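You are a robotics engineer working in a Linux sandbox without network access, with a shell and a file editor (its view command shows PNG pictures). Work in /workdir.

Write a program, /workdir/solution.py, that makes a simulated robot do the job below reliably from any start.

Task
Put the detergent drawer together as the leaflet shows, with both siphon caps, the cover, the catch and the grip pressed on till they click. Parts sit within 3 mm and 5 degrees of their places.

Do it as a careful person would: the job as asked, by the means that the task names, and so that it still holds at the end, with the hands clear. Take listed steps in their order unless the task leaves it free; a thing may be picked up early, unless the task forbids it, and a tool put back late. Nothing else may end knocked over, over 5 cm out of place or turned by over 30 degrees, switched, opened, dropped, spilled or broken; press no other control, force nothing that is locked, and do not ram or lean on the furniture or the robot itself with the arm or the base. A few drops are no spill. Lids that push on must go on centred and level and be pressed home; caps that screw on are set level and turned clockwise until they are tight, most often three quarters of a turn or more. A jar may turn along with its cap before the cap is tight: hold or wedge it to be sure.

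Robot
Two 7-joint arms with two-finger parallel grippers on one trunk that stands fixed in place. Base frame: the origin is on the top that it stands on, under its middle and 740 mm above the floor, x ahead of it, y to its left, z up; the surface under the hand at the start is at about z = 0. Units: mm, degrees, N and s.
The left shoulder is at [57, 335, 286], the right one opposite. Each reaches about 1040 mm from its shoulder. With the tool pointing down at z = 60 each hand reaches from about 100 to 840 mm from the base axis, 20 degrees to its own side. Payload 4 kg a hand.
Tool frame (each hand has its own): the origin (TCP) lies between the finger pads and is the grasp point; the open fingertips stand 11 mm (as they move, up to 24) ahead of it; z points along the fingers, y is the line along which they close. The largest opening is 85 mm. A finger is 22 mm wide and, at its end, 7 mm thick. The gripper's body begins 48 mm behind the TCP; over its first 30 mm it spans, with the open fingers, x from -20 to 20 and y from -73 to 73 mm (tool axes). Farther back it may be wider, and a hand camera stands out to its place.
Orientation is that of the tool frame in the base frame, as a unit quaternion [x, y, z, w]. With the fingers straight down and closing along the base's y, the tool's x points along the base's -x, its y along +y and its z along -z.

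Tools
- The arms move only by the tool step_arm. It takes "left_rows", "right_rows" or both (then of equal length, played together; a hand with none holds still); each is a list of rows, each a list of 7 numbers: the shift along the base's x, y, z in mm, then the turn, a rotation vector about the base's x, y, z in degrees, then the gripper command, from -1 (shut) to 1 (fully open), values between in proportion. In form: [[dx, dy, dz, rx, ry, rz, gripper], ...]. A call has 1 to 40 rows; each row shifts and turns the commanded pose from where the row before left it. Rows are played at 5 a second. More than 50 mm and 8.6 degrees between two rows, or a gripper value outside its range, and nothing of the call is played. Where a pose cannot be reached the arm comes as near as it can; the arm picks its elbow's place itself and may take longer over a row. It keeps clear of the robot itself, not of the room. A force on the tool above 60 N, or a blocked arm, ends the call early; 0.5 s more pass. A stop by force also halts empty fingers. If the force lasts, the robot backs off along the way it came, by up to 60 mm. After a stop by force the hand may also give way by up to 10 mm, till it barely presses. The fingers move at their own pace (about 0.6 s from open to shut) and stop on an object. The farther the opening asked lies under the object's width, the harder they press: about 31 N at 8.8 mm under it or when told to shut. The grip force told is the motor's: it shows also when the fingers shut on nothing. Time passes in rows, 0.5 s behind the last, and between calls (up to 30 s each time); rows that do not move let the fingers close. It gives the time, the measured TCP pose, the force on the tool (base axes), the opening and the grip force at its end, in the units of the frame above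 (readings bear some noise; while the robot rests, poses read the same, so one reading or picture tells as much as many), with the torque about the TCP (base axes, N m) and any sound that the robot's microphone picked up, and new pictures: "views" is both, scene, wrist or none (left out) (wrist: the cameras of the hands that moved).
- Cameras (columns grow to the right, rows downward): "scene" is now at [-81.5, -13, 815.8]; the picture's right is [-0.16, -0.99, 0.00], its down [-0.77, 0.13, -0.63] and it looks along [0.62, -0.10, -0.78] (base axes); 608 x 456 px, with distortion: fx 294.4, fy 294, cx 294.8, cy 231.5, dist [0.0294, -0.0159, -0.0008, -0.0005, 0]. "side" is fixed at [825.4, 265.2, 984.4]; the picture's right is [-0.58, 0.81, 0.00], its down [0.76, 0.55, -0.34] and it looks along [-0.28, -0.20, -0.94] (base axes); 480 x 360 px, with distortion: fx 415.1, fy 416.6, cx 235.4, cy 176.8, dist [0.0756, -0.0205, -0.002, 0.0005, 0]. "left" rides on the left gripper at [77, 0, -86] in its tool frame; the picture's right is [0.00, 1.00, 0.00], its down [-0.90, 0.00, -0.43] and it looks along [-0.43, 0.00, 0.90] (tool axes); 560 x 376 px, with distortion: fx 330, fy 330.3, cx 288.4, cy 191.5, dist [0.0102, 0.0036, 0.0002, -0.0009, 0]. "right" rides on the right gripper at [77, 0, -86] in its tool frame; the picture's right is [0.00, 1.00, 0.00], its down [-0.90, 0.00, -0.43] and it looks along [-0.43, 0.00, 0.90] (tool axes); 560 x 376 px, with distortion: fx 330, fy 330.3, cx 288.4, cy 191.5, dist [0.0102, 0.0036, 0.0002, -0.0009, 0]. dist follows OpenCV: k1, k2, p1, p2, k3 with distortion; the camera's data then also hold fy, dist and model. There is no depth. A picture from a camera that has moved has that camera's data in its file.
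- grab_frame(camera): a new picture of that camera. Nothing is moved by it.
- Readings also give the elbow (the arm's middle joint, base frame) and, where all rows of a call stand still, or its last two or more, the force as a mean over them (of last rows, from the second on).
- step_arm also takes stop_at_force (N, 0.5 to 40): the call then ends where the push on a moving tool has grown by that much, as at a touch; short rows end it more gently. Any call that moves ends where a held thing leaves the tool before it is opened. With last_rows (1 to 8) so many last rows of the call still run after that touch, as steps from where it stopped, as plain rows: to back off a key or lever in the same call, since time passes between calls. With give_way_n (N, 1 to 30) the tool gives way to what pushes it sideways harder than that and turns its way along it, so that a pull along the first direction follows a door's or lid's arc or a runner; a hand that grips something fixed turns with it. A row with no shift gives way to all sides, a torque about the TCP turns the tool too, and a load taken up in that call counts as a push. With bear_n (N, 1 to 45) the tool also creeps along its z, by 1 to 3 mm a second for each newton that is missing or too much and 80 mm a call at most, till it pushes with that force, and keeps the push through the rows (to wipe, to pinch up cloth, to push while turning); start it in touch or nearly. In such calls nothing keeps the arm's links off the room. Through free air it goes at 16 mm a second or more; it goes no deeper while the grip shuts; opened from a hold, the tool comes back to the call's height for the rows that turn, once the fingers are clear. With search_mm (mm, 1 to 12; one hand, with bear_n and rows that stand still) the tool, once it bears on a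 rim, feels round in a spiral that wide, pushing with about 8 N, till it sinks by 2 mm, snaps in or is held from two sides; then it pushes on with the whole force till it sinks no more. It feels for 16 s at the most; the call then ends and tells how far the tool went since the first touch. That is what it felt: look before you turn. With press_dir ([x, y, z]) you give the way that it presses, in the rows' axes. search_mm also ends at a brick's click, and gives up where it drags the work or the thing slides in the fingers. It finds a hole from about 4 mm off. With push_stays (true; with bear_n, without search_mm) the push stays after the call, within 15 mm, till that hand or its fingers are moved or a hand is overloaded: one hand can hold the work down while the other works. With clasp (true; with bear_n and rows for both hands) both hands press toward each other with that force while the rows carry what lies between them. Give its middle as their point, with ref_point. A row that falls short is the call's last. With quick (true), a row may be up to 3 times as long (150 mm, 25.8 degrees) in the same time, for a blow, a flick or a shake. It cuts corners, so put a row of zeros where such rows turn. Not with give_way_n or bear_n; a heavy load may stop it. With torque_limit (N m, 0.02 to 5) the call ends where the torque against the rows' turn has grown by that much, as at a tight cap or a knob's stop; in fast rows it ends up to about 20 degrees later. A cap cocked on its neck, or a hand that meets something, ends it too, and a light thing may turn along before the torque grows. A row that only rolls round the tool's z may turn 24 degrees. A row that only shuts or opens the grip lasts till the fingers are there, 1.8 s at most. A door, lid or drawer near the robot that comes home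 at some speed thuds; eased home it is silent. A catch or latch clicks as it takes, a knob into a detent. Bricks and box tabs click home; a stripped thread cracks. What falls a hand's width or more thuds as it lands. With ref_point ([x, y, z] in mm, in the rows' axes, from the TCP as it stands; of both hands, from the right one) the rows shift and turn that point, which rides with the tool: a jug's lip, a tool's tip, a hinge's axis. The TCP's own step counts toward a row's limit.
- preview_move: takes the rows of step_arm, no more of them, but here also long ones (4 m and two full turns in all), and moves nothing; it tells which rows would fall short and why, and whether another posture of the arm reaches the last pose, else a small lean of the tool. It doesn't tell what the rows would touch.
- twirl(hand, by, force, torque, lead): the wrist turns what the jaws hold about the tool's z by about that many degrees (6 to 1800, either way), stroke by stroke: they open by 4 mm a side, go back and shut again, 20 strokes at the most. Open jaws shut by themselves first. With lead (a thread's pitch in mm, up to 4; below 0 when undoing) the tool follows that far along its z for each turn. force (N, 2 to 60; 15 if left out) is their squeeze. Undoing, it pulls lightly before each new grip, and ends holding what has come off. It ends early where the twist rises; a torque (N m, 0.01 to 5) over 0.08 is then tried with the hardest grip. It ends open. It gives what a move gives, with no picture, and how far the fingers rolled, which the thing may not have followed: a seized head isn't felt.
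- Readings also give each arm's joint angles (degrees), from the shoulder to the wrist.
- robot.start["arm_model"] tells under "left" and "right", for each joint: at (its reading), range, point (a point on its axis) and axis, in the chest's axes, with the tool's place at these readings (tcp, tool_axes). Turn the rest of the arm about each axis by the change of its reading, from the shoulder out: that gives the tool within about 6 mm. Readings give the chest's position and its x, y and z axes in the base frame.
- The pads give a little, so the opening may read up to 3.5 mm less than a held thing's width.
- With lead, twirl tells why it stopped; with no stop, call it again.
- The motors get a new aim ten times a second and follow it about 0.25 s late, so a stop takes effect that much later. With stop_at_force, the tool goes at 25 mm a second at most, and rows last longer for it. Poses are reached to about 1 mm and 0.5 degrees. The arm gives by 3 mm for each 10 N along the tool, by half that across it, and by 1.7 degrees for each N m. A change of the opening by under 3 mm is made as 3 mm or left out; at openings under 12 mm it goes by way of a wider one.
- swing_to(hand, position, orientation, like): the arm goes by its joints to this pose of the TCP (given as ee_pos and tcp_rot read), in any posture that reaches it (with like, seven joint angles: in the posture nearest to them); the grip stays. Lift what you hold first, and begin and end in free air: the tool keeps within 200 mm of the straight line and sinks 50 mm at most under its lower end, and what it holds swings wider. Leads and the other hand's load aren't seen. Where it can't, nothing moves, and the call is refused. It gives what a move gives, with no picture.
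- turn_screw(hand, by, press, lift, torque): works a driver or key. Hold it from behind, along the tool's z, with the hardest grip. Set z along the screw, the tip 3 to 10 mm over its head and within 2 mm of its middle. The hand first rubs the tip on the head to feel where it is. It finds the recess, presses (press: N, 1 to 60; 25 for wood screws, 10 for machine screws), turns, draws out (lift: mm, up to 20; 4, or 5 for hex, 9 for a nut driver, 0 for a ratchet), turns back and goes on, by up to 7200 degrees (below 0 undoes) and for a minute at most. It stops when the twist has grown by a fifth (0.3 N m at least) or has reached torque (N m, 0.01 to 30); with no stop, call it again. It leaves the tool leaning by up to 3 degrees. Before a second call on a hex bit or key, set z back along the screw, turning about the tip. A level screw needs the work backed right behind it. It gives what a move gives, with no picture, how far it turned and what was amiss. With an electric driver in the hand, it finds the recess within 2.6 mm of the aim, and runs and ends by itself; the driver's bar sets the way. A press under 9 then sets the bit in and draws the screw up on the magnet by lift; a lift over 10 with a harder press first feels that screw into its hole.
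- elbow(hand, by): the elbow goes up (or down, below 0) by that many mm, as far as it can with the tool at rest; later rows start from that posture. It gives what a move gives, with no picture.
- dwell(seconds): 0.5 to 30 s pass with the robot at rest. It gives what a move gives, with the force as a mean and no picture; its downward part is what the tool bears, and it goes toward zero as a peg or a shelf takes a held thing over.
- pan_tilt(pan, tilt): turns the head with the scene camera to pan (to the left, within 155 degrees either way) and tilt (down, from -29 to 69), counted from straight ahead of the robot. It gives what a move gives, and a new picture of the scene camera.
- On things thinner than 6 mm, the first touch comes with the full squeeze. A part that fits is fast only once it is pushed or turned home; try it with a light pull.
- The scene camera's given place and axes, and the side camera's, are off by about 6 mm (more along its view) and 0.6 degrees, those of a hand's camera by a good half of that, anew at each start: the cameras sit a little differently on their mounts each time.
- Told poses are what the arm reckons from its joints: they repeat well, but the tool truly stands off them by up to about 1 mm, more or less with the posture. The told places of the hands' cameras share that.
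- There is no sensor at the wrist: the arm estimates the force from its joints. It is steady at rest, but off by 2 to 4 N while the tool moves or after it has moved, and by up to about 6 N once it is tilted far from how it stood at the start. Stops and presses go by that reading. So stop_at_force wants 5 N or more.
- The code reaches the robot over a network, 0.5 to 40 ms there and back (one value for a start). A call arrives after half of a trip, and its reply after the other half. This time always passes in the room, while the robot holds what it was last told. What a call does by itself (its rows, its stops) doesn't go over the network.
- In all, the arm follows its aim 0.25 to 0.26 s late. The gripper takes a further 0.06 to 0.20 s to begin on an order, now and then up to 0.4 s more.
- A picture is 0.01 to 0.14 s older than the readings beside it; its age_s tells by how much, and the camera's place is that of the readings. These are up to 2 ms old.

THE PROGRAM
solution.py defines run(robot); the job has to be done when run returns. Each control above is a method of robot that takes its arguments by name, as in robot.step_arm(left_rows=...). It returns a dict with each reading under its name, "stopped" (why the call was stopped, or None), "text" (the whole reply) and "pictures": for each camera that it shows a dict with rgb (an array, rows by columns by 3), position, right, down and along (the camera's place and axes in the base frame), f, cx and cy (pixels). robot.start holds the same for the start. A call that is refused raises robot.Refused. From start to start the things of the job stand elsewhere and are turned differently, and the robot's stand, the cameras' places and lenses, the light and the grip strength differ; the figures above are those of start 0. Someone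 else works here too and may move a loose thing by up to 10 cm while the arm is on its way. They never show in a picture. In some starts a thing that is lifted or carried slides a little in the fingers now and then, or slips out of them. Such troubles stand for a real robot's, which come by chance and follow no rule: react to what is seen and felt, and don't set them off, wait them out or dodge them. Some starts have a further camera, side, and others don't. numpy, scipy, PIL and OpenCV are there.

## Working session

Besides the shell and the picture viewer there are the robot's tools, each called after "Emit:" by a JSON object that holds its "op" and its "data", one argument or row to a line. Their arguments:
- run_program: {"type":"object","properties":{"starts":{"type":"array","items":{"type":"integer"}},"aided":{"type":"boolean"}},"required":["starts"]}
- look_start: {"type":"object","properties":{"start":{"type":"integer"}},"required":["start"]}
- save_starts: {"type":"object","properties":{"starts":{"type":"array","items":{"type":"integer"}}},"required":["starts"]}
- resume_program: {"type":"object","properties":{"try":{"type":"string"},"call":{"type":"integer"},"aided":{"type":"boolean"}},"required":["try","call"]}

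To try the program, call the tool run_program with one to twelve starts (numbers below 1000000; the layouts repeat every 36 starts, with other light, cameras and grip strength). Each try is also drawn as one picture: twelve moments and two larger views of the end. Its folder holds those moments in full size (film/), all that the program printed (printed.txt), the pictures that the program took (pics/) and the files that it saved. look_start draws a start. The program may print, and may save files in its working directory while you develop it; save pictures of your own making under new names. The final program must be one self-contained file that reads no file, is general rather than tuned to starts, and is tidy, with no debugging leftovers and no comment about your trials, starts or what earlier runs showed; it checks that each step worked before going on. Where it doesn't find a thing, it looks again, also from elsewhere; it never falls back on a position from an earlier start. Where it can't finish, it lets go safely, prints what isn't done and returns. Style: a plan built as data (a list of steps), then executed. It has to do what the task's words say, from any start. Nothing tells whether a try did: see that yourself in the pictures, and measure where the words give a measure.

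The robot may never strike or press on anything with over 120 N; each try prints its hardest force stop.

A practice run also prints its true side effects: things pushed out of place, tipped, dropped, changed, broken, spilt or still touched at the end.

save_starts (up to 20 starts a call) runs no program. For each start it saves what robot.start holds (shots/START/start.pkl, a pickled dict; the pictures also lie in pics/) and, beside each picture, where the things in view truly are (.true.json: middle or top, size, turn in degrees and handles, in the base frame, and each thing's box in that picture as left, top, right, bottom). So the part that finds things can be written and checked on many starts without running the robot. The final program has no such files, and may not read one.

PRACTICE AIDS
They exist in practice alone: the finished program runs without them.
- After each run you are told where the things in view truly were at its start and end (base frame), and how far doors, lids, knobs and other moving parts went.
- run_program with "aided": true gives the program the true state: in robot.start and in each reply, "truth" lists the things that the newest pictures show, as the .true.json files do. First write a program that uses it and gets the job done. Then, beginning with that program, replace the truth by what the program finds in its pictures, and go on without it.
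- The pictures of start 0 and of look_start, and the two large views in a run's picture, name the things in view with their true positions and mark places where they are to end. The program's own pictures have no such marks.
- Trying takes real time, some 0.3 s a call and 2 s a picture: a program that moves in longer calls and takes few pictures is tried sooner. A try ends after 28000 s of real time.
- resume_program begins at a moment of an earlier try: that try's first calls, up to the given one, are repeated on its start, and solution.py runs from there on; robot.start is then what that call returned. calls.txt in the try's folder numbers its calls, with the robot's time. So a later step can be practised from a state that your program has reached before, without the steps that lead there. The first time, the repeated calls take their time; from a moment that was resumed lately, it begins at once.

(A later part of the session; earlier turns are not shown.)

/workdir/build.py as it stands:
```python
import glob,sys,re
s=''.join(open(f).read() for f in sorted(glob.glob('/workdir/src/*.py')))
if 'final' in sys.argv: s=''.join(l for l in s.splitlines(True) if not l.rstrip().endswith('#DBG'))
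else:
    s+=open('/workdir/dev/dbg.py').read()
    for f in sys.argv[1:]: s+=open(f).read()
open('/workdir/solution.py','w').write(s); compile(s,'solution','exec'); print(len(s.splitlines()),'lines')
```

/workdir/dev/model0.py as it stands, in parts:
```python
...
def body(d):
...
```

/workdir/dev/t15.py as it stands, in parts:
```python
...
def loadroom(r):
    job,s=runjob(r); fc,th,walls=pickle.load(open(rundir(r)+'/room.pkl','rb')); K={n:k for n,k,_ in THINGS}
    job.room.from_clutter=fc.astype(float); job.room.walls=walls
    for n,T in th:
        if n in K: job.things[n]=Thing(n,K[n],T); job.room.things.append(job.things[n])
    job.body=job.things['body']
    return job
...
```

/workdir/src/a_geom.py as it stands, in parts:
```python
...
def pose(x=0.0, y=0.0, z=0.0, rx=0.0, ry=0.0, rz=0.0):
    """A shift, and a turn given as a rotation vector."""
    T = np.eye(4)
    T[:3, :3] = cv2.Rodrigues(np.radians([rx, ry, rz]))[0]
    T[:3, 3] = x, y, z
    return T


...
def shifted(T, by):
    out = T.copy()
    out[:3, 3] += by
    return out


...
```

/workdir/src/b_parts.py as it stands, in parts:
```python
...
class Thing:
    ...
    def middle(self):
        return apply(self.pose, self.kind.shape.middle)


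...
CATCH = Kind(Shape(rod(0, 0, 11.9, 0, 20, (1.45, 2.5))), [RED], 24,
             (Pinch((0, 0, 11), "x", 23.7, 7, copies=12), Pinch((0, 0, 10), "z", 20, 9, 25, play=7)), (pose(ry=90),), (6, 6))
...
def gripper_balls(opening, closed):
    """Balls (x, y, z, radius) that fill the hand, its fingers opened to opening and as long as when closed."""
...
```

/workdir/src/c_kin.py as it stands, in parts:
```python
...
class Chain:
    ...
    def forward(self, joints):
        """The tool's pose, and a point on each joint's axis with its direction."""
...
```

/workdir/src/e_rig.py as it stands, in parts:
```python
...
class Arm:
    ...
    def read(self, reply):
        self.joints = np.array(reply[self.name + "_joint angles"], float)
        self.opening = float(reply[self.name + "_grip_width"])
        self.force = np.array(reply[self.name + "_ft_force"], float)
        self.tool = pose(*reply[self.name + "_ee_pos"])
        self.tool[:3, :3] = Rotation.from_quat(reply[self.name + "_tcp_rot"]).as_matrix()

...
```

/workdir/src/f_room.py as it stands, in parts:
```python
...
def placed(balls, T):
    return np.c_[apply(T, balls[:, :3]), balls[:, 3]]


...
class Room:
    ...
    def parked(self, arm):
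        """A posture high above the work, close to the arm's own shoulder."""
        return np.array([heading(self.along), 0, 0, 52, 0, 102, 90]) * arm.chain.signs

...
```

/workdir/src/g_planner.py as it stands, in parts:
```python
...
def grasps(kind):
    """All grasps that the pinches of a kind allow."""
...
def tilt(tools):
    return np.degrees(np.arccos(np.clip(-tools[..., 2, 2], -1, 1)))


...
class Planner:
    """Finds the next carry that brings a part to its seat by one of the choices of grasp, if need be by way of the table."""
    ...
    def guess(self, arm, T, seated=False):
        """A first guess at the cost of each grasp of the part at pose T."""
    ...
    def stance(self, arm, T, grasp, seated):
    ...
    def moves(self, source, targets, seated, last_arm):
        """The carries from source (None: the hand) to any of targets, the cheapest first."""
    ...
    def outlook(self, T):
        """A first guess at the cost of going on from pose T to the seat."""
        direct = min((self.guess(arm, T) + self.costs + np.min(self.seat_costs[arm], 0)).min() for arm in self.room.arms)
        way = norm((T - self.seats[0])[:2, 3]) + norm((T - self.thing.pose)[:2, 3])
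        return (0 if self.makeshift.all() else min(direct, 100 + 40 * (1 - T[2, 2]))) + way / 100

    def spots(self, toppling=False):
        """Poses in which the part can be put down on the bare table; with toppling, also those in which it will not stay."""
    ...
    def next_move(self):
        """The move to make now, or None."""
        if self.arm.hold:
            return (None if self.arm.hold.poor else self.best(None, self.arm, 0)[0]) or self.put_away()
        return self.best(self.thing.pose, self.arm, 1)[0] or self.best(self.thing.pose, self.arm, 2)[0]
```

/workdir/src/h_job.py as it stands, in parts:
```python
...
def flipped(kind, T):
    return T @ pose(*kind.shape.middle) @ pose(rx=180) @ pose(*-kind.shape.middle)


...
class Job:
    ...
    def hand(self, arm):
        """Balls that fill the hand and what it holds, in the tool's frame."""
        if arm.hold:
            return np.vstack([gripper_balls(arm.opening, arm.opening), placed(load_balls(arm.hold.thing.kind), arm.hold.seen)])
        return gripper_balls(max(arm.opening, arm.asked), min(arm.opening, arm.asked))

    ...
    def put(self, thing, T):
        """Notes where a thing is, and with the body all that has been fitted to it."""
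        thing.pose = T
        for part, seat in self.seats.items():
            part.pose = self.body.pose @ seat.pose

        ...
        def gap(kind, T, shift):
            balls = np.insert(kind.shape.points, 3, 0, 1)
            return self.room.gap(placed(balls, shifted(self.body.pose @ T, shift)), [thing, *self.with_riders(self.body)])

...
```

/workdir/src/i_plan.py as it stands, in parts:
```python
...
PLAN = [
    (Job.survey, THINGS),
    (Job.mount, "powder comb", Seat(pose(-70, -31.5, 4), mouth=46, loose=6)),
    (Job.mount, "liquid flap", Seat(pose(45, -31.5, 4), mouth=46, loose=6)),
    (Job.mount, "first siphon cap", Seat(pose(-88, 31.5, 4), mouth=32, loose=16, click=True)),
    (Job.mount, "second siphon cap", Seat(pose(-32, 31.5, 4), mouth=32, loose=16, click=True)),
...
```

```bash
cd /workdir && sed -n 272,315p src/h_job.py && cat src/b_parts.py src/i_plan.py
```

```text
    def find_socket(self, thing):
        """Looks at the ends of a part that lies on its side, to tell which one has the socket; tells if it could."""
        directions, among = [], self.room.shapes([thing])
        for (lean, aside), end in itertools.product(((45, 0), (36, 0), (45, 25), (45, -25)), (thing.pose, flipped(thing.kind, thing.pose))):
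            along = direction(heading(end[:3, 2]) + aside, lean)
            directions += [along] * (not hidden(among, thing.middle - 170 * along, end[None, :3, 3], 4)[0])
        while directions and not thing.socket_seen:
            try:
                view = self.look_at(thing.middle, [150, 190], directions)
            except Failed:
                break
            self.sight(thing, view)
            directions = [along for along in directions if angle(along, view.pose[:3, 2]) > 24]
        return thing.socket_seen

    def measure_hold(self, arm, view):
        """Finds how the part sits in the fingers, by the edges that have come along since the last look; tells if it has."""
        hold, steady = arm.hold, View(view.lens, view.pose, view.own[:1])
        steady.earlier, hold.image = [hold.image], view.image
        pinch, downs = np.array([0, 0, fingertip(arm.opening) - 8]), (hold.down, heading(-arm.tool[2, [2, 0]]))
        aside = round(1 + 12 * np.sin(np.radians(np.ptp(downs) / 2)))
        slides = range(-aside, aside + 1), [0], np.arange(-3, 21.1, 1.5), [0], np.arange(-21, 21.1, 1.5), [0]
        found = fit_widely(hold.thing.kind.shape, arm.tool @ hold.settled, steady, (0.25, 0.1, 0.6, 0.15, 0.3, 0.15),
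                           arm.tool @ pose(*pinch, ry=np.mean(downs)), slides)
        change = inverse(pose(*pinch)) @ inverse(arm.tool) @ found.pose @ inverse(hold.taken) @ pose(*pinch)  #DBG
        note("in hand", round(found.support, 2), int(found.length), arm.opening, change[:3, 3], turn_between(np.eye(4), change))  #DBG
        if found.support < FAIR:
            return False
        hold.thing.pose, hold.seen = found.pose, inverse(arm.tool) @ found.pose
        if max(apart(inverse(hold.settled), inverse(hold.seen), pinch)) > 3:
            hold.settled = hold.seen
        hold.poor |= norm(turn_between(hold.taken, hold.seen)) > 12 and hold.thing.kind not in (COMB, FLAP)
        return True

    def shows_body(self, view):
        """Corrects the body's pose, if view shows it near where it was; tells if it does, or None if it looks elsewhere."""
        body, shape = self.body, self.assembly.shape
        found = fit_body(shape, body.pose, view, self.room.shapes([body, *self.fitted]))
        note("measure", round(found.support, 2), round(found.weakest, 2), int(found.length), (found.pose - body.pose)[:3, 3], turn_between(body.pose, found.pose), found.pose[2, 3])  #DBG
        overlay([view], [(shape, found.pose)] + [(a.hold.thing.kind.shape, a.hold.thing.pose) for a in self.rig.arms if a.hold])  #DBG
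        if found.length < 300:
            return None
        if found.support < GOOD or found.weakest < FAIR or abs(found.pose[2, 3]) > 6:


# ---------------------------------------------------------------- the parts and the gripper

# Colours as (log red / green, log blue / green), less those of the table top.
WHITE, GREY, BLUE = (-0.10, -0.23), (-0.13, -0.16), (-0.50, 0.28)
RED, TEAL, BROWN = (0.85, -0.28), (-0.85, -0.21), (0.11, -0.39)


@dataclass
class Pinch:
    """A place on a part where the fingers can close along an axis, reaching depth beyond it.

    So many copies of it stand round z, the fingers may be set off sideways from it by up to play, and each pad has
    to touch more than area.
    """
    point: tuple
    axis: str
    width: float
    depth: float
    cost: float = 0.0
    copies: int = 1
    play: float = 0.0
    area: float = 12.0


@dataclass(eq=False)
class Kind:
    """A kind of thing.  Its frame is at the middle of its underside, z up as it sits in the drawer.

    It looks the same after each of so many turns about z, may also lie in the tipped poses, may have a socket
    of these half widths in its underside, is given a berth by the arms, and is searched for by its outline at
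    the height level (else at about its middle).
    """
    shape: Shape
    colours: list
    turns: int
    pinches: tuple = ()
    tipped: tuple = ()
    socket: tuple = None
    berth: float = 0.0
    level: float = None
    rests: list = field(init=False)

    def __post_init__(self):
        self.rests = [self.grounded(T) for T in (np.eye(4), *self.tipped)]

    def grounded(self, T):
        """T lowered till the thing touches the table."""
        return raised(T, -apply(T, self.shape.corners)[:, 2].min())


@dataclass(eq=False)
class Thing:
    """A thing's last known pose.

    It may be astray from there, have tumbled in among others, or have its socket at the other end; misses counts
    how often it has had to be looked for since it was last gripped.
    """
    name: str
    kind: Kind
    pose: np.ndarray = None
    astray: bool = False
    tumbled: bool = False
    socket_seen: bool = False
    misses: int = 0

    @property
    def middle(self):
        return apply(self.pose, self.kind.shape.middle)


def body_shape():
    walls = [block(-120, 120, 61.5, 64.8, 0, 50), block(-120, 120, -64.8, -61.5, 0, 50),
             block(-120, -117, -61.5, 61.5, 0, 50), block(117, 120, -61.5, 61.5, 0, 50),
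             block(-117, 117, -1.5, 1.5, 0, 50), block(-3, 3, 1.5, 61.5, 0, 50), block(-117, 117, -61.5, 61.5, 0, 4)]
    rail = [block(120, 124.7, -10, 10, 0, 50), block(124.7, 128.3, -20, 20, 0, 50, top=(0.8, 2.5))]
    posts = [rod(x, 31.5, 5, 0, height, (1, 1)) for x, height in ((-88, 36), (-32, 36), (60, 52))] + [rod(60, 31.5, 9, 0, 40)]
    ribs = [block(x + 2.5 * side, x + 6.3 * side, y, y + 6, 0, 46) for x in (-70, 45) for side in (-1, 1) for y in (-61.5, -7.5)]
    return Shape(*walls, *rail, *posts, *ribs, spacing=4)


def joined(whole, part, T):
    """The kind of thing that comes of fitting a part to a whole, at pose T in its frame."""
    shape = Shape(*whole.shape.solids, *[solid.moved(T) for solid in part.shape.solids], spacing=4)
    return Kind(shape, whole.colours + part.colours, 1, level=25)


def plate(colour):
    shape = Shape(block(-2, 2, -29.4, 29.4, 0, 44), block(-2, 2, -14, 14, 44, 66))
    pinches = Pinch((0, 0, 58), "y", 28, 7), Pinch((0, 0, 58), "x", 4, 7, 15), Pinch((0, 0, 58), "y", 28, 2.2, 15, play=11, area=7)
    return Kind(shape, [colour], 2, pinches, (pose(ry=90),))


BODY = Kind(body_shape(), [WHITE], 1)
STAND = Kind(Shape(block(-50, 50, -40, 40, 0, 18)), [BROWN, BLUE, GREY], 2)
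COMB, FLAP = plate(GREY), plate(BLUE)
CAP = Kind(Shape(rod(0, 0, 9, 0, 39, (1.2, 2))), [BLUE], 24,
           (Pinch((0, 0, 26), "x", 18, 7, copies=12), Pinch((0, 0, 19.5), "z", 39, 7, 25, play=7)), (pose(ry=90),), (6, 6))
COVER = Kind(Shape(block(-59, 59, -32, 32, 4.5, 7.5), block(-56, 56, -29, 29, 0, 4.5), block(-22, 22, -5, 5, 7.5, 26, 2)), [TEAL], 2,
             (Pinch((0, 0, 18), "y", 10, 7), Pinch((0, 0, 18), "x", 44, 7, 12)))
CATCH = Kind(Shape(rod(0, 0, 11.9, 0, 20, (1.45, 2.5))), [RED], 24,
             (Pinch((0, 0, 11), "x", 23.7, 7, copies=12), Pinch((0, 0, 10), "z", 20, 9, 25, play=7)), (pose(ry=90),), (6, 6))
PANEL = Kind(Shape(block(-7, 7, -78, 78, 0, 70, 2), block(-4, 4, -15, 15, 70, 80), block(-15, -7, 12, 26, 0, 50),
                   block(-15, -7, -26, -12, 0, 50), block(-15, -7, -26, 26, 50, 55), spacing=3), [WHITE], 1,
             (Pinch((0, 0, 66), "x", 14, 9), Pinch((0, 0, 75), "y", 30, 6, 20, play=8), Pinch((-11, 0, 42), "y", 52, 4, 10)),
             (pose(ry=90), pose(ry=-90)))
GRIP = Kind(Shape(block(-10, 10, -40, 40, 0, 16)), [GREY], 2,
            (Pinch((0, 0, 9), "x", 20, 6), Pinch((0, 0, 9), "y", 80, 6, 30)), (pose(ry=90),), (4.5, 15.5))
LEAFLET = Kind(Shape(block(-210, 210, 0, 2, 0, 300, frame=pose(y=-96.5, z=1, rx=-28)), block(-208, 208, -90, 96, 0, 3), spacing=8),
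               [WHITE], 1, berth=8, level=2)
TRUNK = Kind(Shape(rod(0, 0, 50, 0, 38), block(-38, 38, -38, 38, 38, 80, 12), block(-125, 70, -28, 28, 80, 100),
                   block(-115, 10, -22, 22, 100, 720), block(-150, 0, -80, 80, 720, 900), spacing=99), [WHITE], 1, berth=4)
COLUMN = Kind(Shape(rod(0, 0, 50, 0, 340), spacing=99), [WHITE], 1, berth=12)

NOMINAL_CAMERA = pose(77, 0, -85.35, -19.97, -19.97, 88.34)


def fingertip(opening):
    """How far the fingertips stand ahead of the tool's origin: the fingers swing on links."""
    return np.sqrt(57.15 ** 2 - (opening / 2 - 5.3) ** 2) - 32.7


def finger_shape(opening):
    """The fingers as the hand's camera sees them, with the clear edges of the pads as marks."""
    inner, tip = opening / 2, fingertip(opening) + 1
    outer = inner + 6.6
    lines = np.array([[(11, outer, -36), (11, outer, -5)], [(11, inner + 1.5, -37.6), (11, outer, -37.6)],
                      [(11, inner + 1.5, -3.7), (11, outer - 1, -3.7)], [(-11, inner, -36), (-11, inner, -5)],
                      [(-7, inner, 0), (7, inner, 0)]]) + (0, 0, tip)
    lines = np.vstack([lines, lines * (1, -1, 1)])
    marks = np.concatenate([lines, np.broadcast_to(unit(NOMINAL_CAMERA[:3, 3]), lines.shape)], 1)
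    solids = []
    for side in (-1, 1):
        solids += [block(-11, 11, side * inner, side * outer, tip - 38, tip),
                   block(-9, 9, side * outer, side * (inner + 15), tip - 40, tip - 8),
                   block(-14, 14, side * (inner + 2), side * (inner + 32), tip - 70, tip - 43),
                   block(-17, 17, side * max(inner - 8, 6), side * 70, -75, tip - 62)]
    return Shape(*solids, marks=marks)


def between_fingers(opening, closed):
    """Points, as balls without size, that fill the space which the pads close on."""
    return np.array([(x, y, fingertip(closed) - z, 0) for x in (-11, -5.5, 0, 5.5, 11)
                     for y in np.linspace(-opening / 2, opening / 2, int(opening / 2.5)) for z in (0, 7, 14)])


def gripper_balls(opening, closed):
    """Balls (x, y, z, radius) that fill the hand, its fingers opened to opening and as long as when closed."""
    half, tip = opening / 2, fingertip(closed)
    side = [(x, half + 3.3, tip - z, 3.3) for x in (-8, -2.7, 2.7, 8) for z in (3, 9, 15, 22, 30)]
    side += [(x, half + 8, tip - z, 7) for x in (-4, 4) for z in (15, 25, 35)]
    side += [(x, half + 16, tip - 50, 15) for x in (-5, 5)] + [(0, half / 2 + 32, -45, 20), (0, 52, -62, 22), (0, 20, -68, 24)]
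    side += [(60, 28, -163, 28), (11, half, tip, 0), (-11, half, tip, 0), (11, half + 6.6, tip, 0), (-11, half + 6.6, tip, 0)]
    middle = [(0, 0, -85, 40), (0, 0, -120, 48), (0, 0, -165, 50), (80, 0, -106, 25), (93, 0, -106, 25), (50, 0, -125, 22),
              (-42, 0, -109, 27)]
    return np.vstack([side, np.array(side) * (1, -1, 1, 1), middle])


# ---------------------------------------------------------------- the plan

# What stands on the table, and in which of its rests; each is looked for among the ones before it.
THINGS = [("leaflet", LEAFLET, 0), ("body", BODY, 0), ("stand", STAND, 0), ("liquid flap", FLAP, 0), ("powder comb", COMB, 0),
          ("softener cover", COVER, 0), ("front panel", PANEL, 0), ("release catch", CATCH, 0), ("first siphon cap", CAP, 1),
          ("second siphon cap", CAP, 1), ("grip", GRIP, 0)]

# The leaflet's steps, in its order.
PLAN = [
    (Job.survey, THINGS),
    (Job.mount, "powder comb", Seat(pose(-70, -31.5, 4), mouth=46, loose=6)),
    (Job.mount, "liquid flap", Seat(pose(45, -31.5, 4), mouth=46, loose=6)),
    (Job.mount, "first siphon cap", Seat(pose(-88, 31.5, 4), mouth=32, loose=16, click=True)),
    (Job.mount, "second siphon cap", Seat(pose(-32, 31.5, 4), mouth=32, loose=16, click=True)),
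    (Job.mount, "softener cover", Seat(pose(-60, 31.5, 45.5), mouth=4.5, loose=1, click=True)),
    (Job.mount, "release catch", Seat(pose(60, 31.5, 40), mouth=12, loose=3, click=True)),
    (Job.mount, "front panel", Seat(pose(135.5, 0, 1), mouth=49, loose=1, overhangs=True)),
    (Job.mount, "grip", Seat(pose(135.5, 0, 71), mouth=10, loose=3, click=True)),
    (Job.clear_hands,),
]


def run(robot):
    job = Job(robot)
    for number, (skill, *arguments) in enumerate(PLAN):
        try:
            skill(job, *arguments)
        except Failed as failure:
            left = [step[1] for step in PLAN[number:] if step[0] is Job.mount]
            print(f"Stopped, as {failure}.  Not fitted: {', '.join(left) or 'nothing'}.")
            job.clear_hands()
            return
```

```bash
cd /workdir && cat dev/t36.py; cat dev/t15.py; cat dev/lg.sh; cat dev/drop2.py; dev/lg.sh 24.10 | tail -40 | cut -c1-200
```

```text
exec(open('/workdir/dev/t15.py').read().split("if __name__")[0])
job=loadroom('23.3')
for arm in job.rig.arms: arm.joints=job.room.parked(arm); arm.tool=arm.chain.forward(arm.joints)[0]
th=job.things['liquid flap']; seat=PLAN[2][2]
T=pose(rz=30)@FLAP.rests[1]; th.pose=shifted(T,np.r_[310,490,0]-apply(T,FLAP.shape.middle)*(1,1,0))
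P=Planner(job.room,th,grasps(FLAP),job.body,seat,job.arm,[])
for arm in job.rig.arms:
    c=P.guess(arm,th.pose)+P.costs; s=np.min(P.seat_costs[arm],0)
    print(arm.name,np.isfinite(c).sum(),np.isfinite(s).sum(),np.isfinite(c+s).sum())
    o=np.argsort(c+s)[:np.isfinite(c+s).sum()]
    for g in o[:8]: print(round(c[g]),round(s[g]),round(tilt(th.pose@P.tools[g])),P.widths[g],bool(P.stance(arm,th.pose,g,False)),[bool(P.stance(arm,S,g,True)) for S in P.seats])
t=time.time(); m=P.next_move(); print(m and (m.arm.name,m.seated,m.cost,m.target[:3,3]),time.time()-t)
exec(open('/workdir/dev/lib.py').read())
def loadroom(r):
    job,s=runjob(r); fc,th,walls=pickle.load(open(rundir(r)+'/room.pkl','rb')); K={n:k for n,k,_ in THINGS}
    job.room.from_clutter=fc.astype(float); job.room.walls=walls
    for n,T in th:
        if n in K: job.things[n]=Thing(n,K[n],T); job.room.things.append(job.things[n])
    job.body=job.things['body']
    return job
if __name__=='__main__':
  for r in sys.argv[1:]:
    job=loadroom(r)
    for arm in job.rig.arms: arm.joints=job.room.parked(arm); arm.tool=arm.chain.forward(arm.joints)[0]
    for _,name,seat in PLAN[1:-1]:
        thing=job.things[name]
        while thing not in job.seats:
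            t=time.time()
            move=Planner(job.room,thing,grasps(thing.kind),job.body,seat,job.arm,[]).next_move(); arm=move.arm; t1=time.time()-t
            if arm is not job.arm:
                w=job.way(job.arm,job.room.parked(job.arm)); assert w; job.arm.joints=job.room.parked(job.arm); job.arm=arm
            arm.opening=arm.asked=move.grasp.opening
            w0=job.way(arm,move.take.back)
            arm.joints=move.take.up; arm.opening=move.grasp.width; arm.asked=0; tk=inverse(move.grasp.tool); arm.hold=Hold(thing,move.grasp.width,0,tk,tk,tk)
            w=job.way(arm,move.leave.up)
            P=np.array([arm.chain.forward(q)[0][:3,3] for q in [arm.joints]+(w or [])])
            print(name,arm.name,move.seated,'legs',w0 and len(w0),w and len(w),'zmax',P[:,2].max().round(),'ends',P[0].round(),P[-1].round(),'len',norm(np.diff(P,axis=0)).sum().round(),'dq',abs(move.leave.up-arm.joints).max().round(),round(t1,1),round(time.time()-t-t1,1))
            arm.hold=None; arm.joints=move.leave.back; thing.pose=move.target; arm.opening=arm.asked=move.grasp.width+8
            if move.seated: job.seats[thing]=seat
#!/bin/bash
# usage: lg.sh RUN [brief]
for d in /workdir/runs/$(printf %03d ${1%%.*})_start$( [[ $1 == *.* ]] && echo ${1#*.} || echo '*'); do echo "== $(basename $d)"
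if [ "$2" = all ]; then cut -c1-220 $d/log.txt
elif [ "$2" = mid ]; then grep -v "(view\|detect" $d/log.txt | cut -c1-200
else grep -A12 Traceback $d/log.txt | cut -c1-200; grep "TROUBLE\|searched\|borne\|refused\|no way\|>>\|END" $d/log.txt | grep -v "None snap\|it sank and" | cut -c1-200; echo "snaps: $(grep -c 'snap' $d/log.txt) moves: $(grep -c MOVE $d/log.txt)"; fi; done
_take = Job.take
def _slipping(self, thing, move):
    _take(self, thing, move)
    if 'rng' not in _D:
        _D['rng'] = np.random.default_rng(int(abs(self.rig.robot.start['left_joint angles'][0]) * 10 + abs(self.body.pose[0, 3])))
        names = [s[1] for s in PLAN[1:-1]]
        _D['drop'] = [_D['rng'].choice(names[:2])] + list(_D['rng'].choice(names[2:], 2, replace=False))
    rng, arm = _D['rng'], move.arm
    if thing.name not in _D['drop']: return
    _D['drop'].remove(thing.name)
    way = self.way(arm, move.leave.up)
    qs = np.vstack([np.linspace(a, b, 6)[1:] for a, b in zip([arm.joints] + way[:-1], way)])
    n = 0
        p = apply(inverse(self.body.pose), arm.chain.forward(q)[0][:3, 3])
        if abs(p[0]) < 160 and abs(p[1]) < 100: break
        n = k
    k = rng.integers(0, n + 1)
    for q in way[:k // 5] + [qs[k]]: self.rig.swing(arm, q)
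    note('DROP', thing.name, thing.middle)
    arm.hold = None; thing.astray = True
    self.rig.set_fingers(arm, min(arm.opening + 8, 85))
    self.rig.call('dwell', seconds=1)
    raise Failed(f"the {thing.name} was dropped for a test")
Job.take = _slipping
== 024_start10
[39 80s] TROUBLE the powder comb was dropped for a test
[230 413s] searched [ 0.1  -0.09  1.32] [-1.3 -1.   0.7] 1
[294 514s] TROUBLE the release catch was dropped for a test
[302 530s] TROUBLE the release catch lies otherwise than planned
[329 588s] TROUBLE the release catch lies otherwise than planned
[356 649s] TROUBLE the release catch lies otherwise than planned
[382 705s] TROUBLE the release catch lies otherwise than planned
[407 759s] TROUBLE the release catch lies otherwise than planned
[433 816s] TROUBLE the release catch lies otherwise than planned
[458 874s] TROUBLE the release catch lies otherwise than planned
[484 931s] TROUBLE the release catch lies otherwise than planned
[485 936s] END cpu 207.11 pics 86
snaps: 3 moves: 24
```

```bash
cd /workdir && python build.py && dev/lg.sh 24.10 mid | sed -n '/release catch was dropped/,+45p' | cut -c1-180; cat > dev/t38.py <<'E'
exec(open('/workdir/dev/t15.py').read().split("if __name__")[0])
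job=loadroom('24.10')
for arm in job.rig.arms: arm.joints=job.room.parked(arm); arm.tool=arm.chain.forward(arm.joints)[0]
th=job.things['release catch']; seat=PLAN[6][2]
print(th.middle, job.body.middle)
th.pose=flipped(CATCH,pose(628,164,0))
P=Planner(job.room,th,grasps(CATCH),job.body,seat,job.arm,[])
for arm in job.rig.arms:
    c=P.guess(arm,th.pose)+P.costs
    print(arm.name,np.isfinite(c).sum())
t=time.time()
for m in itertools.islice(P.moves(th.pose,P.spots(),False,job.arm),10): print(m.arm.name,m.cost,m.target[:3,3],m.target[:3,2],P.outlook(m.target))
print(time.time()-t)
t=time.time(); m=P.next_move(); print(m and (m.arm.name,m.seated,m.cost,m.target[:3,3]),time.time()-t)
E
python dev/t38.py
```

```text
2006 lines
[294 514s] TROUBLE the release catch was dropped for a test
[297 517s] MOVE release catch left 0 0 23.7 37.7 False True [483.24 202.66  39.75]
[302 530s] sight release catch 0.68 271 [-2.02 -1.33  0.18] [ 0.09 -0.17  0.  ]
[302 530s] hole 0.77
[302 530s] TROUBLE the release catch lies otherwise than planned
[302 530s] MOVE release catch left 1 1 24.2 38.2 True False [627.96 164.07  20.  ]
[308 554s] gripped 22.1 24.2 [-0.18 -0.52 -0.4 ] [ 3.9 -1.5 -0.3]
[311 557s]    TRUE 51 release catch tool [ 0.02 -0.5   0.34] world [-0.02  0.5  -0.34] tilt 180 180 down [ 0.02 -0.    1.  ]
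[311 557s] measure 0.92 0.86 309 [1.69 4.18 1.04] [ 0.33 -0.01 -1.68] 0.76
[314 561s]    TRUE 52 release catch tool [ 0.53 -0.59  0.34] world [ 0.48  0.63 -0.34] tilt 179 180 down [0.02 0.01 1.  ]
[317 565s]    TRUE 53 release catch tool [-0.01  0.31  0.54] world [-0.16 -0.27 -0.54] tilt 180 180 down [0.02 0.01 1.  ]
[317 565s] in hand 1.0 201 22.1 [0.17 0.01 0.98] [ 0.03 -0.5   0.  ]
[320 571s] set down [ 0.41 -0.16 -0.44] [ 1.3 -0.9  0.4]
[324 575s] MOVE release catch left 0 0 23.7 37.7 False True [486.14 205.04  41.04]
[329 588s] sight release catch 0.67 275 [ 2.27 -0.99  0.16] [0.11 0.14 0.  ]
[329 588s] hole 0.82
[329 588s] TROUBLE the release catch lies otherwise than planned
[329 588s] MOVE release catch left 1 1 24.2 38.2 True False [627.96 164.07  20.  ]
[336 618s] gripped 23.7 24.2 [ 0.62 -0.17 -0.57] [ 2.2 -1.9  1.5]
[339 620s]    TRUE 56 release catch tool [-1.82 -0.16  0.54] world [-1.84  0.03 -0.49] tilt 180 180 down [0.02 0.01 1.  ]
[339 620s] measure 0.96 0.8 179 [0.05 5.15 0.63] [ 0.75  0.25 -2.28] 1.38
[342 625s]    TRUE 57 release catch tool [-1.57  0.19  0.52] world [-1.56 -0.3  -0.49] tilt 180 180 down [0.02 0.01 1.  ]
[345 630s]    TRUE 58 release catch tool [-1.54 -0.07  0.22] world [-0.81  1.31 -0.19] tilt 180 180 down [0.02 0.   1.  ]
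[345 630s] in hand 0.99 224 23.7 [-0.7   0.01  0.28] [-0.01 -0.28 -0.  ]
[348 635s] set down [ 0.13 -0.15  0.12] [ 1.6 -1.6  1.6]
[352 640s] MOVE release catch left 0 0 23.7 37.7 False True [486.14 205.04  41.04]
[356 649s] sight release catch 0.66 275 [ 0.54 -2.19  0.18] [ 0.21 -0.03 -0.  ]
[356 649s] hole 0.77
[356 649s] TROUBLE the release catch lies otherwise than planned
[356 649s] MOVE release catch left 1 1 24.2 38.2 True False [627.96 164.07  20.  ]
[362 678s] gripped 22.1 24.2 [-0.24  0.29 -0.36] [ 1.2 -3.5 -2.3]
[365 680s]    TRUE 61 release catch tool [-0.33  0.25  1.19] world [-0.33 -0.26 -1.19] tilt 180 180 down [0.01 0.01 1.  ]
[365 680s] measure 0.91 0.71 173 [-0.23  9.39 -0.34] [ 0.25  0.03 -4.38] 0.42
[368 687s]    TRUE 62 release catch tool [0.03 0.43 0.48] world [ 0.05 -0.42 -0.48] tilt 179 180 down [0.02 0.01 1.  ]
[371 692s]    TRUE 63 release catch tool [-0.09  0.12  0.09] world [-0.15  0.   -0.08] tilt 180 180 down [0.02 0.01 1.  ]
[371 692s] in hand 0.98 195 22.1 [0.03 0.03 1.09] [-0.01 -0.63  0.  ]
[374 698s] set down [ 0.07 -0.95 -0.71] [ 1.2 -0.6  0.3]
[378 701s] MOVE release catch left 0 0 23.7 37.7 False True [486.14 205.04  41.04]
[382 705s] sight release catch 0.64 285 [ 0.02 -0.01  0.12] [-0.14 -0.03  0.  ]
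[382 705s] hole 0.9
[382 705s] TROUBLE the release catch lies otherwise than planned
[382 705s] MOVE release catch left 1 1 24.2 38.2 True False [627.96 164.07  20.  ]
[388 732s] gripped 23.7 24.2 [ 0.48  0.08 -1.03] [ 2.3 -2.6  2.6]
[391 735s]    TRUE 66 release catch tool [ 1.56 -0.34  0.1 ] world [ 1.52  0.45 -0.13] tilt 180 180 down [0.02 0.01 1.  ]
[391 735s] measure 0.92 0.67 172 [-1.28  7.71 -1.1 ] [-0.13  0.07 -3.64] -0.34
[394 740s]    TRUE 67 release catch tool [ 1.01  0.02 -0.09] world [1.01 0.05 0.07] tilt 180 180 down [0.02 0.01 1.  ]
[601.65 206.91   9.89] [432.22 160.43  25.49]
left 2082
right 766
2.688829183578491
None 3.532228469848633
```

```bash
cd /workdir && cat >> dev/t38.py <<'E'
S=P.spots(); print(len(S), {tuple(T[:3,3].round()) for T in S[::12]})
arm=job.rig.arms[0]
c=P.guess(arm,th.pose)+P.costs
for T in S[-12:]:
    g=P.guess(arm,T); print(T[:3,2].round(1),np.isfinite(g).sum(),np.isfinite(g+c).sum())
import collections
lean=np.round(np.degrees(np.arccos(-P.tools[:,2,2])))
print(sorted(collections.Counter(lean[P.widths>21]).items()))
print('src',sorted(collections.Counter(lean[np.isfinite(c)]).items()))
g=P.guess(arm,S[-1]); print('tgt',sorted(collections.Counter(lean[np.isfinite(g)&(P.widths>21)]).items()))
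E
python dev/t38.py | tail -n +6 | sed 's/np.float64//g'
```

```text
288 {((755.0), (287.0), (0.0)), ((694.0), (213.0), (12.0)), ((745.0), (287.0), (12.0)), ((704.0), (213.0), (0.0)), ((628.0), (164.0), (0.0)), ((630.0), (264.0), (0.0)), ((618.0), (164.0), (12.0)), ((753.0), (137.0), (0.0)), ((743.0), (137.0), (12.0)), ((480.0), (292.0), (0.0)), ((620.0), (264.0), (12.0)), ((573.0), (-110.0), (0.0)), ((470.0), (292.0), (12.0)), ((674.0), (-87.0), (0.0)), ((664.0), (-87.0), (12.0)), ((563.0), (-110.0), (12.0))}
[1. 0. 0.] 990 60
[0.9 0.5 0. ] 942 60
[0.5 0.9 0. ] 936 8
[0. 1. 0.] 974 0
[-0.5  0.9  0. ] 1050 0
[-0.9  0.5  0. ] 1130 0
[-1.  0.  0.] 974 0
[-0.9 -0.5  0. ] 936 8
[-0.5 -0.9  0. ] 938 52
[-0. -1.  0.] 984 60
[ 0.5 -0.9  0. ] 1062 60
[ 0.9 -0.5  0. ] 1148 60
[((0.0), 216), ((7.0), 198), ((8.0), 234), ((15.0), 432), ((22.0), 198), ((23.0), 234), ((30.0), 432), ((38.0), 432), ((45.0), 432), ((52.0), 414), ((53.0), 18), ((60.0), 384), ((68.0), 384), ((75.0), 384), ((82.0), 176), ((83.0), 208), ((90.0), 384), ((97.0), 192), ((98.0), 192), ((105.0), 432), ((112.0), 216), ((113.0), 216), ((120.0), 432), ((127.0), 18), ((128.0), 414), ((135.0), 432), ((142.0), 432), ((150.0), 432), ((157.0), 18), ((158.0), 414), ((165.0), 432), ((172.0), 432), ((180.0), 216)]
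src [((120.0), 56), ((127.0), 4), ((128.0), 116), ((135.0), 150), ((142.0), 170), ((150.0), 224), ((157.0), 11), ((158.0), 319), ((165.0), 384), ((172.0), 432), ((180.0), 216)]
tgt [((82.0), 5), ((83.0), 5), ((90.0), 40), ((97.0), 18), ((98.0), 18), ((105.0), 38), ((112.0), 17), ((113.0), 17), ((120.0), 30), ((127.0), 2), ((128.0), 22), ((135.0), 16), ((142.0), 14), ((150.0), 14)]
```

```bash
cd /workdir && cat src/f_room.py && cat > dev/t38.py <<'E'
exec(open('/workdir/dev/t15.py').read().split("if __name__")[0])
job=loadroom('24.10')
for arm in job.rig.arms: arm.joints=job.room.parked(arm); arm.tool=arm.chain.forward(arm.joints)[0]
th=job.things['release catch']; seat=PLAN[6][2]
for n,t in job.things.items(): print(n,t.middle.round())
th.pose=flipped(CATCH,pose(628,164,0))
P=Planner(job.room,th,grasps(CATCH),job.body,seat,job.arm,[])
S=P.spots()
import collections
for arm in job.rig.arms:
  c=P.guess(arm,th.pose)+P.costs
  C=collections.Counter()
  for T in S:
    g=P.guess(arm,T)+c
    for k in np.flatnonzero(np.isfinite(g))[::7]:
        a=bool(P.stance(arm,th.pose,k,False))
        C[a, a and bool(P.stance(arm,T,k,False))]+=1
  print(arm.name,C)
E
python dev/t38.py
```

```text
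# ---------------------------------------------------------------- the room, and ways through it

CELL = 5.0
GROUND = np.stack(np.broadcast_arrays(np.arange(-300, 1201, CELL), np.arange(-900, 1101, CELL)[:, None], 0.0), -1)
CLUTTER_HEIGHT = 45
WANTED_MARGIN = 20


def placed(balls, T):
    return np.c_[apply(T, balls[:, :3]), balls[:, 3]]


def gap_between(balls, others):
    return (norm(balls[:, None, :3] - others[:, :3]) - balls[:, 3:] - others[:, 3]).min()


def bare_table(view):
    """The cells of GROUND where view shows the table top; its seams are bridged."""
    return cv2.morphologyEx(view.sample(view.bare() * view.open, GROUND), cv2.MORPH_CLOSE, np.ones((3, 3))) > 0.5


def table_axes(top):
    """The directions along and across a long table, from points on it: its long edges run straight."""
    turns = np.array([about_z(a) for a in np.arange(-90, 90, 0.5)])
    across = top @ turns[:, :, 1].T
    low, high = across.min(0), across.max(0)
    at_edge = ((across < low + 25) | (across > high - 25)).sum(0)
    return turns[(at_edge * (high - low < 1.2 * (high - low).min())).argmax()].T[:2]


class Room:
    """What the arms have to keep clear of: the table, walls along it, the things on it and each other."""

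    def __init__(self, arms, scene):
        self.arms = arms
        self.things = [Thing("trunk", TRUNK, pose())] + [Thing("column", COLUMN, pose(*arm.chain.shoulder[:2])) for arm in arms]
        self.from_clutter = np.full(GROUND.shape[:2], 1e3)
        radius = norm(GROUND)
        scene.table = commonest_tint(scene, GROUND[(radius > 120) & (radius < 380)])
        self.tint, wide = scene.table, GROUND * 1.7
        self.top = wide[ndimage.binary_opening(scene.sample(scene.bare(), wide) > 0.5, iterations=3)]
        self.along, self.across = table_axes(self.top)
        self.edges = [(side, (self.top @ side).max()) for side in (self.across, -self.across)]
        self.walls = [(side, max(offset - 35, *(arm.chain.shoulder @ side + 70 for arm in arms))) for side, offset in self.edges]

    def shapes(self, but=()):
        return [(t.kind.shape, t.pose) for t in self.things if t.pose is not None and t not in but]

    def map_clutter(self, views):
        """Marks what is neither bare table nor a known thing."""
        seen = np.any([view.sample(view.past(self.shapes()), GROUND) > 0.9 for view in views], 0)
        clutter = ndimage.binary_opening(seen & ~np.any([bare_table(view) for view in views], 0), np.ones((3, 3)))
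        self.from_clutter = CELL * (ndimage.distance_transform_edt(~clutter) - 0.5)

    def gap(self, balls, but=()):
        """How near the balls come to anything but the table top and the arms; 40 at the most."""
        centres, radii = balls[:, :3], balls[:, 3]
        cells = np.rint((centres[:, :2] - GROUND[0, 0, :2]) / CELL).astype(int).clip(0, np.array(GROUND.shape[1::-1]) - 1)
        gaps = [40, (np.maximum(self.from_clutter[cells[:, 1], cells[:, 0]], centres[:, 2] - CLUTTER_HEIGHT) - radii).min()]
        gaps += [(offset - centres @ side - radii).min() for side, offset in self.walls]
        for thing in self.things:
            if thing.pose is not None and thing not in but:
                shape, local = thing.kind.shape, (centres - thing.pose[:3, 3]) @ thing.pose[:3, :3]
                near = np.maximum(shape.low - local, local - shape.high).max(1) - radii < 40
                if near.any():
                    gaps.append((shape.distance(local[near]) - radii[near]).min() - thing.kind.berth)
        return min(gaps)

    def parked(self, arm):
        """A posture high above the work, close to the arm's own shoulder."""
        return np.array([heading(self.along), 0, 0, 52, 0, 102, 90]) * arm.chain.signs

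    def arm_gap(self, arm, joints, hand, but=()):
        """How near the arm and the balls in its hand come to anything, the other arm being parked."""
        other = self.arms[arm is self.arms[0]]
        other_tool, other_links = other.links(self.parked(other))
        other_links = np.vstack([other_links, placed(np.array([[0, 0, -30, 75], [25, 0, -130, 90]]), other_tool)])
        tool, links = arm.links(joints)
        hand = placed(hand, tool)
        bulky = hand[hand[:, 3] > 10]
        return min(self.gap(np.vstack([links[2:], hand]), but), gap_between(np.vstack([links, bulky]), other_links) - 15,
                   gap_between(bulky, links[:5]) - 10, (np.vstack([links, bulky]) @ (0, 0, 1, -1)).min() - 3)

    def posture(self, arm, tool, hand, also=(), but=()):
        """Joints for tool, and for each pose in also as reached from there, all clear and within range; or None."""
        best = None
        for swivel in (0, 20, -20, 40, -40, 60, -60):
            joints = arm.chain.posture(tool, swivel)
            if joints is None or arm.chain.ease(joints) < 4:
                continue
            joints = arm.chain.follow(joints, tool, 2, keep=2)
            postures = [joints] + [arm.chain.follow(joints, T, 4) for T in also]
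            slack = min(map(arm.chain.ease, postures))
            if slack > (best[0] + 3 if best else 5) and all(self.arm_gap(arm, q, hand, but) > 1.5 for q in postures):
                best = slack, postures
                if slack > 14:
                    break

    def sweep(self, arm, first, last, lift, straight):
        """Postures from first to last, the tool raised by lift on the way; it goes straight, or as the joints swing it."""
        start, end = (arm.chain.forward(q)[0][:3, 3] for q in (first, last))
        count = int(max(abs(last - first).max() / 6, norm(end - start) / 15, lift / 6, 1)) + 1
        postures = [first]
        for share in np.arange(1, count) / count:
            joints, place = first + share * (last - first), start + share * (end - start)
            place[2] += lift * min(1, 5 * share, 5 - 5 * share)
            if not straight:
                swung = arm.chain.forward(joints)[0][:3, 3]
                place = np.r_[swung[:2], max(swung[2], place[2])]
            postures.append(arm.chain.brought(joints, place))
        return postures + [last]

    def route(self, arm, first, last, hand, but=(), loaded=False):
        """The postures of a clear way from first to last, or None; a load goes straight and low if it can."""
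        def hand_gap(joints):
            balls = placed(hand, arm.chain.forward(joints)[0])
            return min(self.gap(balls, but), (balls @ (0, 0, 1, -1)).min())

        def room_for_arm(joints):
            return min(self.arm_gap(arm, joints, hand, but), 5 * arm.chain.slack(joints))

        least, start, end = min(1, room_for_arm(first), room_for_arm(last)) - 1, hand_gap(first) - 1.5, hand_gap(last) - 1.5
        best = 0, None
        for straight, lift in itertools.product((loaded, not loaded), (0, 30, 60, 100, 160, 240)):
            postures = self.sweep(arm, first, last, lift, straight)
            margin = WANTED_MARGIN
            for k, joints in enumerate(postures[1:-1], 1):
                gap = hand_gap(joints)
                if gap < min(start + 3 * k, end + 3 * (len(postures) - 1 - k)):
                    margin = min(margin, gap)
                if margin <= best[0] or room_for_arm(joints) < least:
                    break
            else:
                best = margin + 4, postures
                if best[0] >= WANTED_MARGIN:
                    break
        return best[1] and thinned(arm.chain, best[1], np.clip(best[0] / 2, 3, 8))


def thinned(chain, postures, tolerance):
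    """The few postures between which plain joint moves stay near the way that all of them make (elbow and wrist less so)."""
    def marks(joints):
        tool, points, _ = chain.forward(joints)
        return tool[:3, 3], points[3] / 2, points[5] / 2

    places, kept, first = [marks(q) for q in postures], [], 0
    while first < len(postures) - 1:
        last = first + 1
        for end in range(first + 2, len(postures)):
            between = np.linspace(postures[first], postures[end], end - first + 1)
            stray = np.array([marks(q) for q in between[1:-1]]) - places[first + 1:end]
            if norm(stray).max() > tolerance or abs(postures[end] - postures[first]).max() > 100:
                break
            last = end
        kept.append(postures[last])
        first = last
    return kept
leaflet [ 470. -294.  132.]
body [432. 160.  25.]
stand [684.  19.   8.]
liquid flap [660.  11.  37.]
powder comb [708.  27.  37.]
softener cover [419. -21.  13.]
front panel [258. -20.  40.]
release catch [602. 207.  10.]
first siphon cap [537. -47.   9.]
second siphon cap [534.  32.   9.]
grip [130.  17.   8.]
left Counter({(False, False): 404, (True, False): 83, (True, True): 21})
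right Counter({(False, False): 265, (True, False): 68, (True, True): 3})
```

```bash
cd /workdir && cat >> dev/t38.py <<'E'
arm=job.rig.arms[0]
c=P.guess(arm,th.pose)+P.costs
n=0
for T in S:
    g=P.guess(arm,T)+c
    order=np.argsort(g)[:np.isfinite(g).sum()]
    firsts=set(order[np.unique(P.groups[order], return_index=True)[1]])
    for k in order:
        if P.stance(arm,th.pose,k,False) and P.stance(arm,T,k,False) and n<25:
            n+=1; print(T[:3,3].round(),T[:3,2].round(1),k,k in firsts,round(g[k]),round(tilt(th.pose@P.tools[k])),round(tilt(T@P.tools[k])),P.groups[k], P.outlook(T))
E
python dev/t38.py | tail -25
```

```text
[628. 174.  12.] [-0. -1.  0.] 4698 False 27 30 60 3044 39.40903095093293
[628. 174.  12.] [-0. -1.  0.] 4710 False 28 30 60 3044 39.40903095093293
[704. 223.  12.] [-0. -1.  0.] 4698 False 27 30 60 3044 41.35928909678
[704. 223.  12.] [-0. -1.  0.] 4710 False 28 30 60 3044 41.35928909678
[699. 221.  12.] [ 0.5 -0.9  0. ] 4698 False 27 30 60 3044 143.099953916974
[699. 221.  12.] [ 0.5 -0.9  0. ] 4710 False 28 30 60 3044 143.099953916974
[695. 218.  12.] [ 0.9 -0.5  0. ] 4698 False 27 30 60 3044 143.00907863495613
[695. 218.  12.] [ 0.9 -0.5  0. ] 4710 False 28 30 60 3044 143.00907863495613
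[630. 254.  12.] [0. 1. 0.] 4698 False 27 30 60 3044 40.287278781531064
[630. 254.  12.] [0. 1. 0.] 4710 False 28 30 60 3044 40.287278781531064
[630. 274.  12.] [-0. -1.  0.] 4698 False 27 30 60 3044 40.563802532179615
[630. 274.  12.] [-0. -1.  0.] 4710 False 28 30 60 3044 40.563802532179615
[625. 273.  12.] [ 0.5 -0.9  0. ] 4698 False 27 30 60 3044 78.68229180901366
[625. 273.  12.] [ 0.5 -0.9  0. ] 4710 False 28 30 60 3044 78.68229180901366
[753. 147.  12.] [-0. -1.  0.] 4698 False 28 30 60 3044 45.045552564557944
[753. 147.  12.] [-0. -1.  0.] 4710 False 29 30 60 3044 45.045552564557944
[748. 146.  12.] [ 0.5 -0.9  0. ] 4698 False 27 30 60 3044 143.93553701571065
[748. 146.  12.] [ 0.5 -0.9  0. ] 4710 False 28 30 60 3044 143.93553701571065
[744. 142.  12.] [ 0.9 -0.5  0. ] 4698 False 27 30 60 3044 143.87784791349694
[744. 142.  12.] [ 0.9 -0.5  0. ] 4710 False 28 30 60 3044 143.87784791349694
[745. 287.  12.] [1. 0. 0.] 4698 False 27 30 60 3044 144.47249087098
[745. 287.  12.] [1. 0. 0.] 4710 False 28 30 60 3044 144.47249087098
[746. 282.  12.] [0.9 0.5 0. ] 4698 False 27 30 60 3044 144.44412442327769
[746. 282.  12.] [0.9 0.5 0. ] 4710 False 28 30 60 3044 144.44412442327769
[750. 278.  12.] [0.5 0.9 0. ] 4698 False 27 30 60 3044 144.4699806363052
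```

```bash
cd /workdir && cat > dev/t39.py <<'E'
exec(open('/workdir/dev/t15.py').read().split("if __name__")[0])
job=loadroom('24.10')
for arm in job.rig.arms: arm.joints=job.room.parked(arm); arm.tool=arm.chain.forward(arm.joints)[0]
th=job.things['release catch']; seat=PLAN[6][2]
for _,n,s in PLAN[1:6]: job.seats[job.things[n]]=s
job.put(job.body,job.body.pose)
th.pose=flipped(CATCH,pose(628,164,0))
P=Planner(job.room,th,grasps(CATCH),job.body,seat,job.arm,[])
import collections
arm=job.rig.arms[0]; room=job.room
def why(T,g):
    tool=T@P.tools[g]; hand=gripper_balls(P.grasps[g].opening,P.widths[g])
    if P.stance(arm,T,g,False): return 'ok'
    way_in = np.vstack([placed(hand, tool @ pose(z=-d)) for d in (0, 20, 40)])
    if room.gap(way_in,[th])<=1.5: return 'way'
    h=placed(hand,tool); b=h[h[:,3]>10]; k=(b@(0,0,1,-1)).argmin()
    if (b@(0,0,1,-1)).min()-3<=1.5: return 'table%s'%hand[hand[:,3]>10][k][:3].round()
    return 'arm'
for T in (th.pose, shifted(pose(rz=-90)@CATCH.rests[1],(628,174,0))):
  c=P.guess(arm,T)+P.costs
  C=collections.Counter()
  order=np.argsort(c)[:np.isfinite(c).sum()]
  for g in order[np.unique(P.groups[order], return_index=True)[1]]:
    tool=T@P.tools[g]
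    if tilt(tool)>25 and P.widths[g]>21: C[round(tilt(tool)*np.sign(tool[2,0])),why(T,g)]+=1
  print(sorted(C.items()))
E
python dev/t39.py
```

```text
[((-60, 'table[  93.    0. -106.]'), 3), ((-60, 'way'), 11), ((-53, 'table[  93.    0. -106.]'), 3), ((-53, 'way'), 8), ((-52, 'way'), 4), ((-45, 'ok'), 3), ((-45, 'way'), 12), ((-38, 'arm'), 1), ((-38, 'ok'), 6), ((-38, 'way'), 10), ((-30, 'arm'), 2), ((-30, 'ok'), 10), ((-30, 'way'), 7), ((30, 'arm'), 2), ((30, 'ok'), 15), ((30, 'way'), 2), ((37, 'ok'), 2), ((37, 'way'), 2), ((38, 'arm'), 1), ((38, 'ok'), 6), ((38, 'way'), 6), ((45, 'ok'), 3), ((45, 'way'), 12), ((52, 'arm'), 1), ((52, 'way'), 7), ((53, 'arm'), 1), ((53, 'ok'), 2), ((53, 'way'), 4), ((60, 'arm'), 1), ((60, 'ok'), 2), ((60, 'way'), 11)]
[((-60, 'table[  93.    0. -106.]'), 1), ((-52, 'table[  93.    0. -106.]'), 1), ((-52, 'way'), 1), ((-45, 'ok'), 1), ((-45, 'way'), 1), ((-40, 'ok'), 1), ((-40, 'way'), 2), ((-38, 'ok'), 2), ((-33, 'ok'), 1), ((-33, 'way'), 2), ((-30, 'ok'), 2), ((-27, 'arm'), 1), ((-27, 'ok'), 2), ((-27, 'way'), 1), ((27, 'arm'), 1), ((27, 'ok'), 2), ((27, 'way'), 1), ((30, 'ok'), 2), ((33, 'ok'), 1), ((33, 'way'), 2), ((38, 'ok'), 2), ((40, 'ok'), 1), ((40, 'way'), 2), ((45, 'ok'), 1), ((45, 'way'), 1), ((52, 'arm'), 1), ((52, 'ok'), 1), ((60, 'ok'), 1)]
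```

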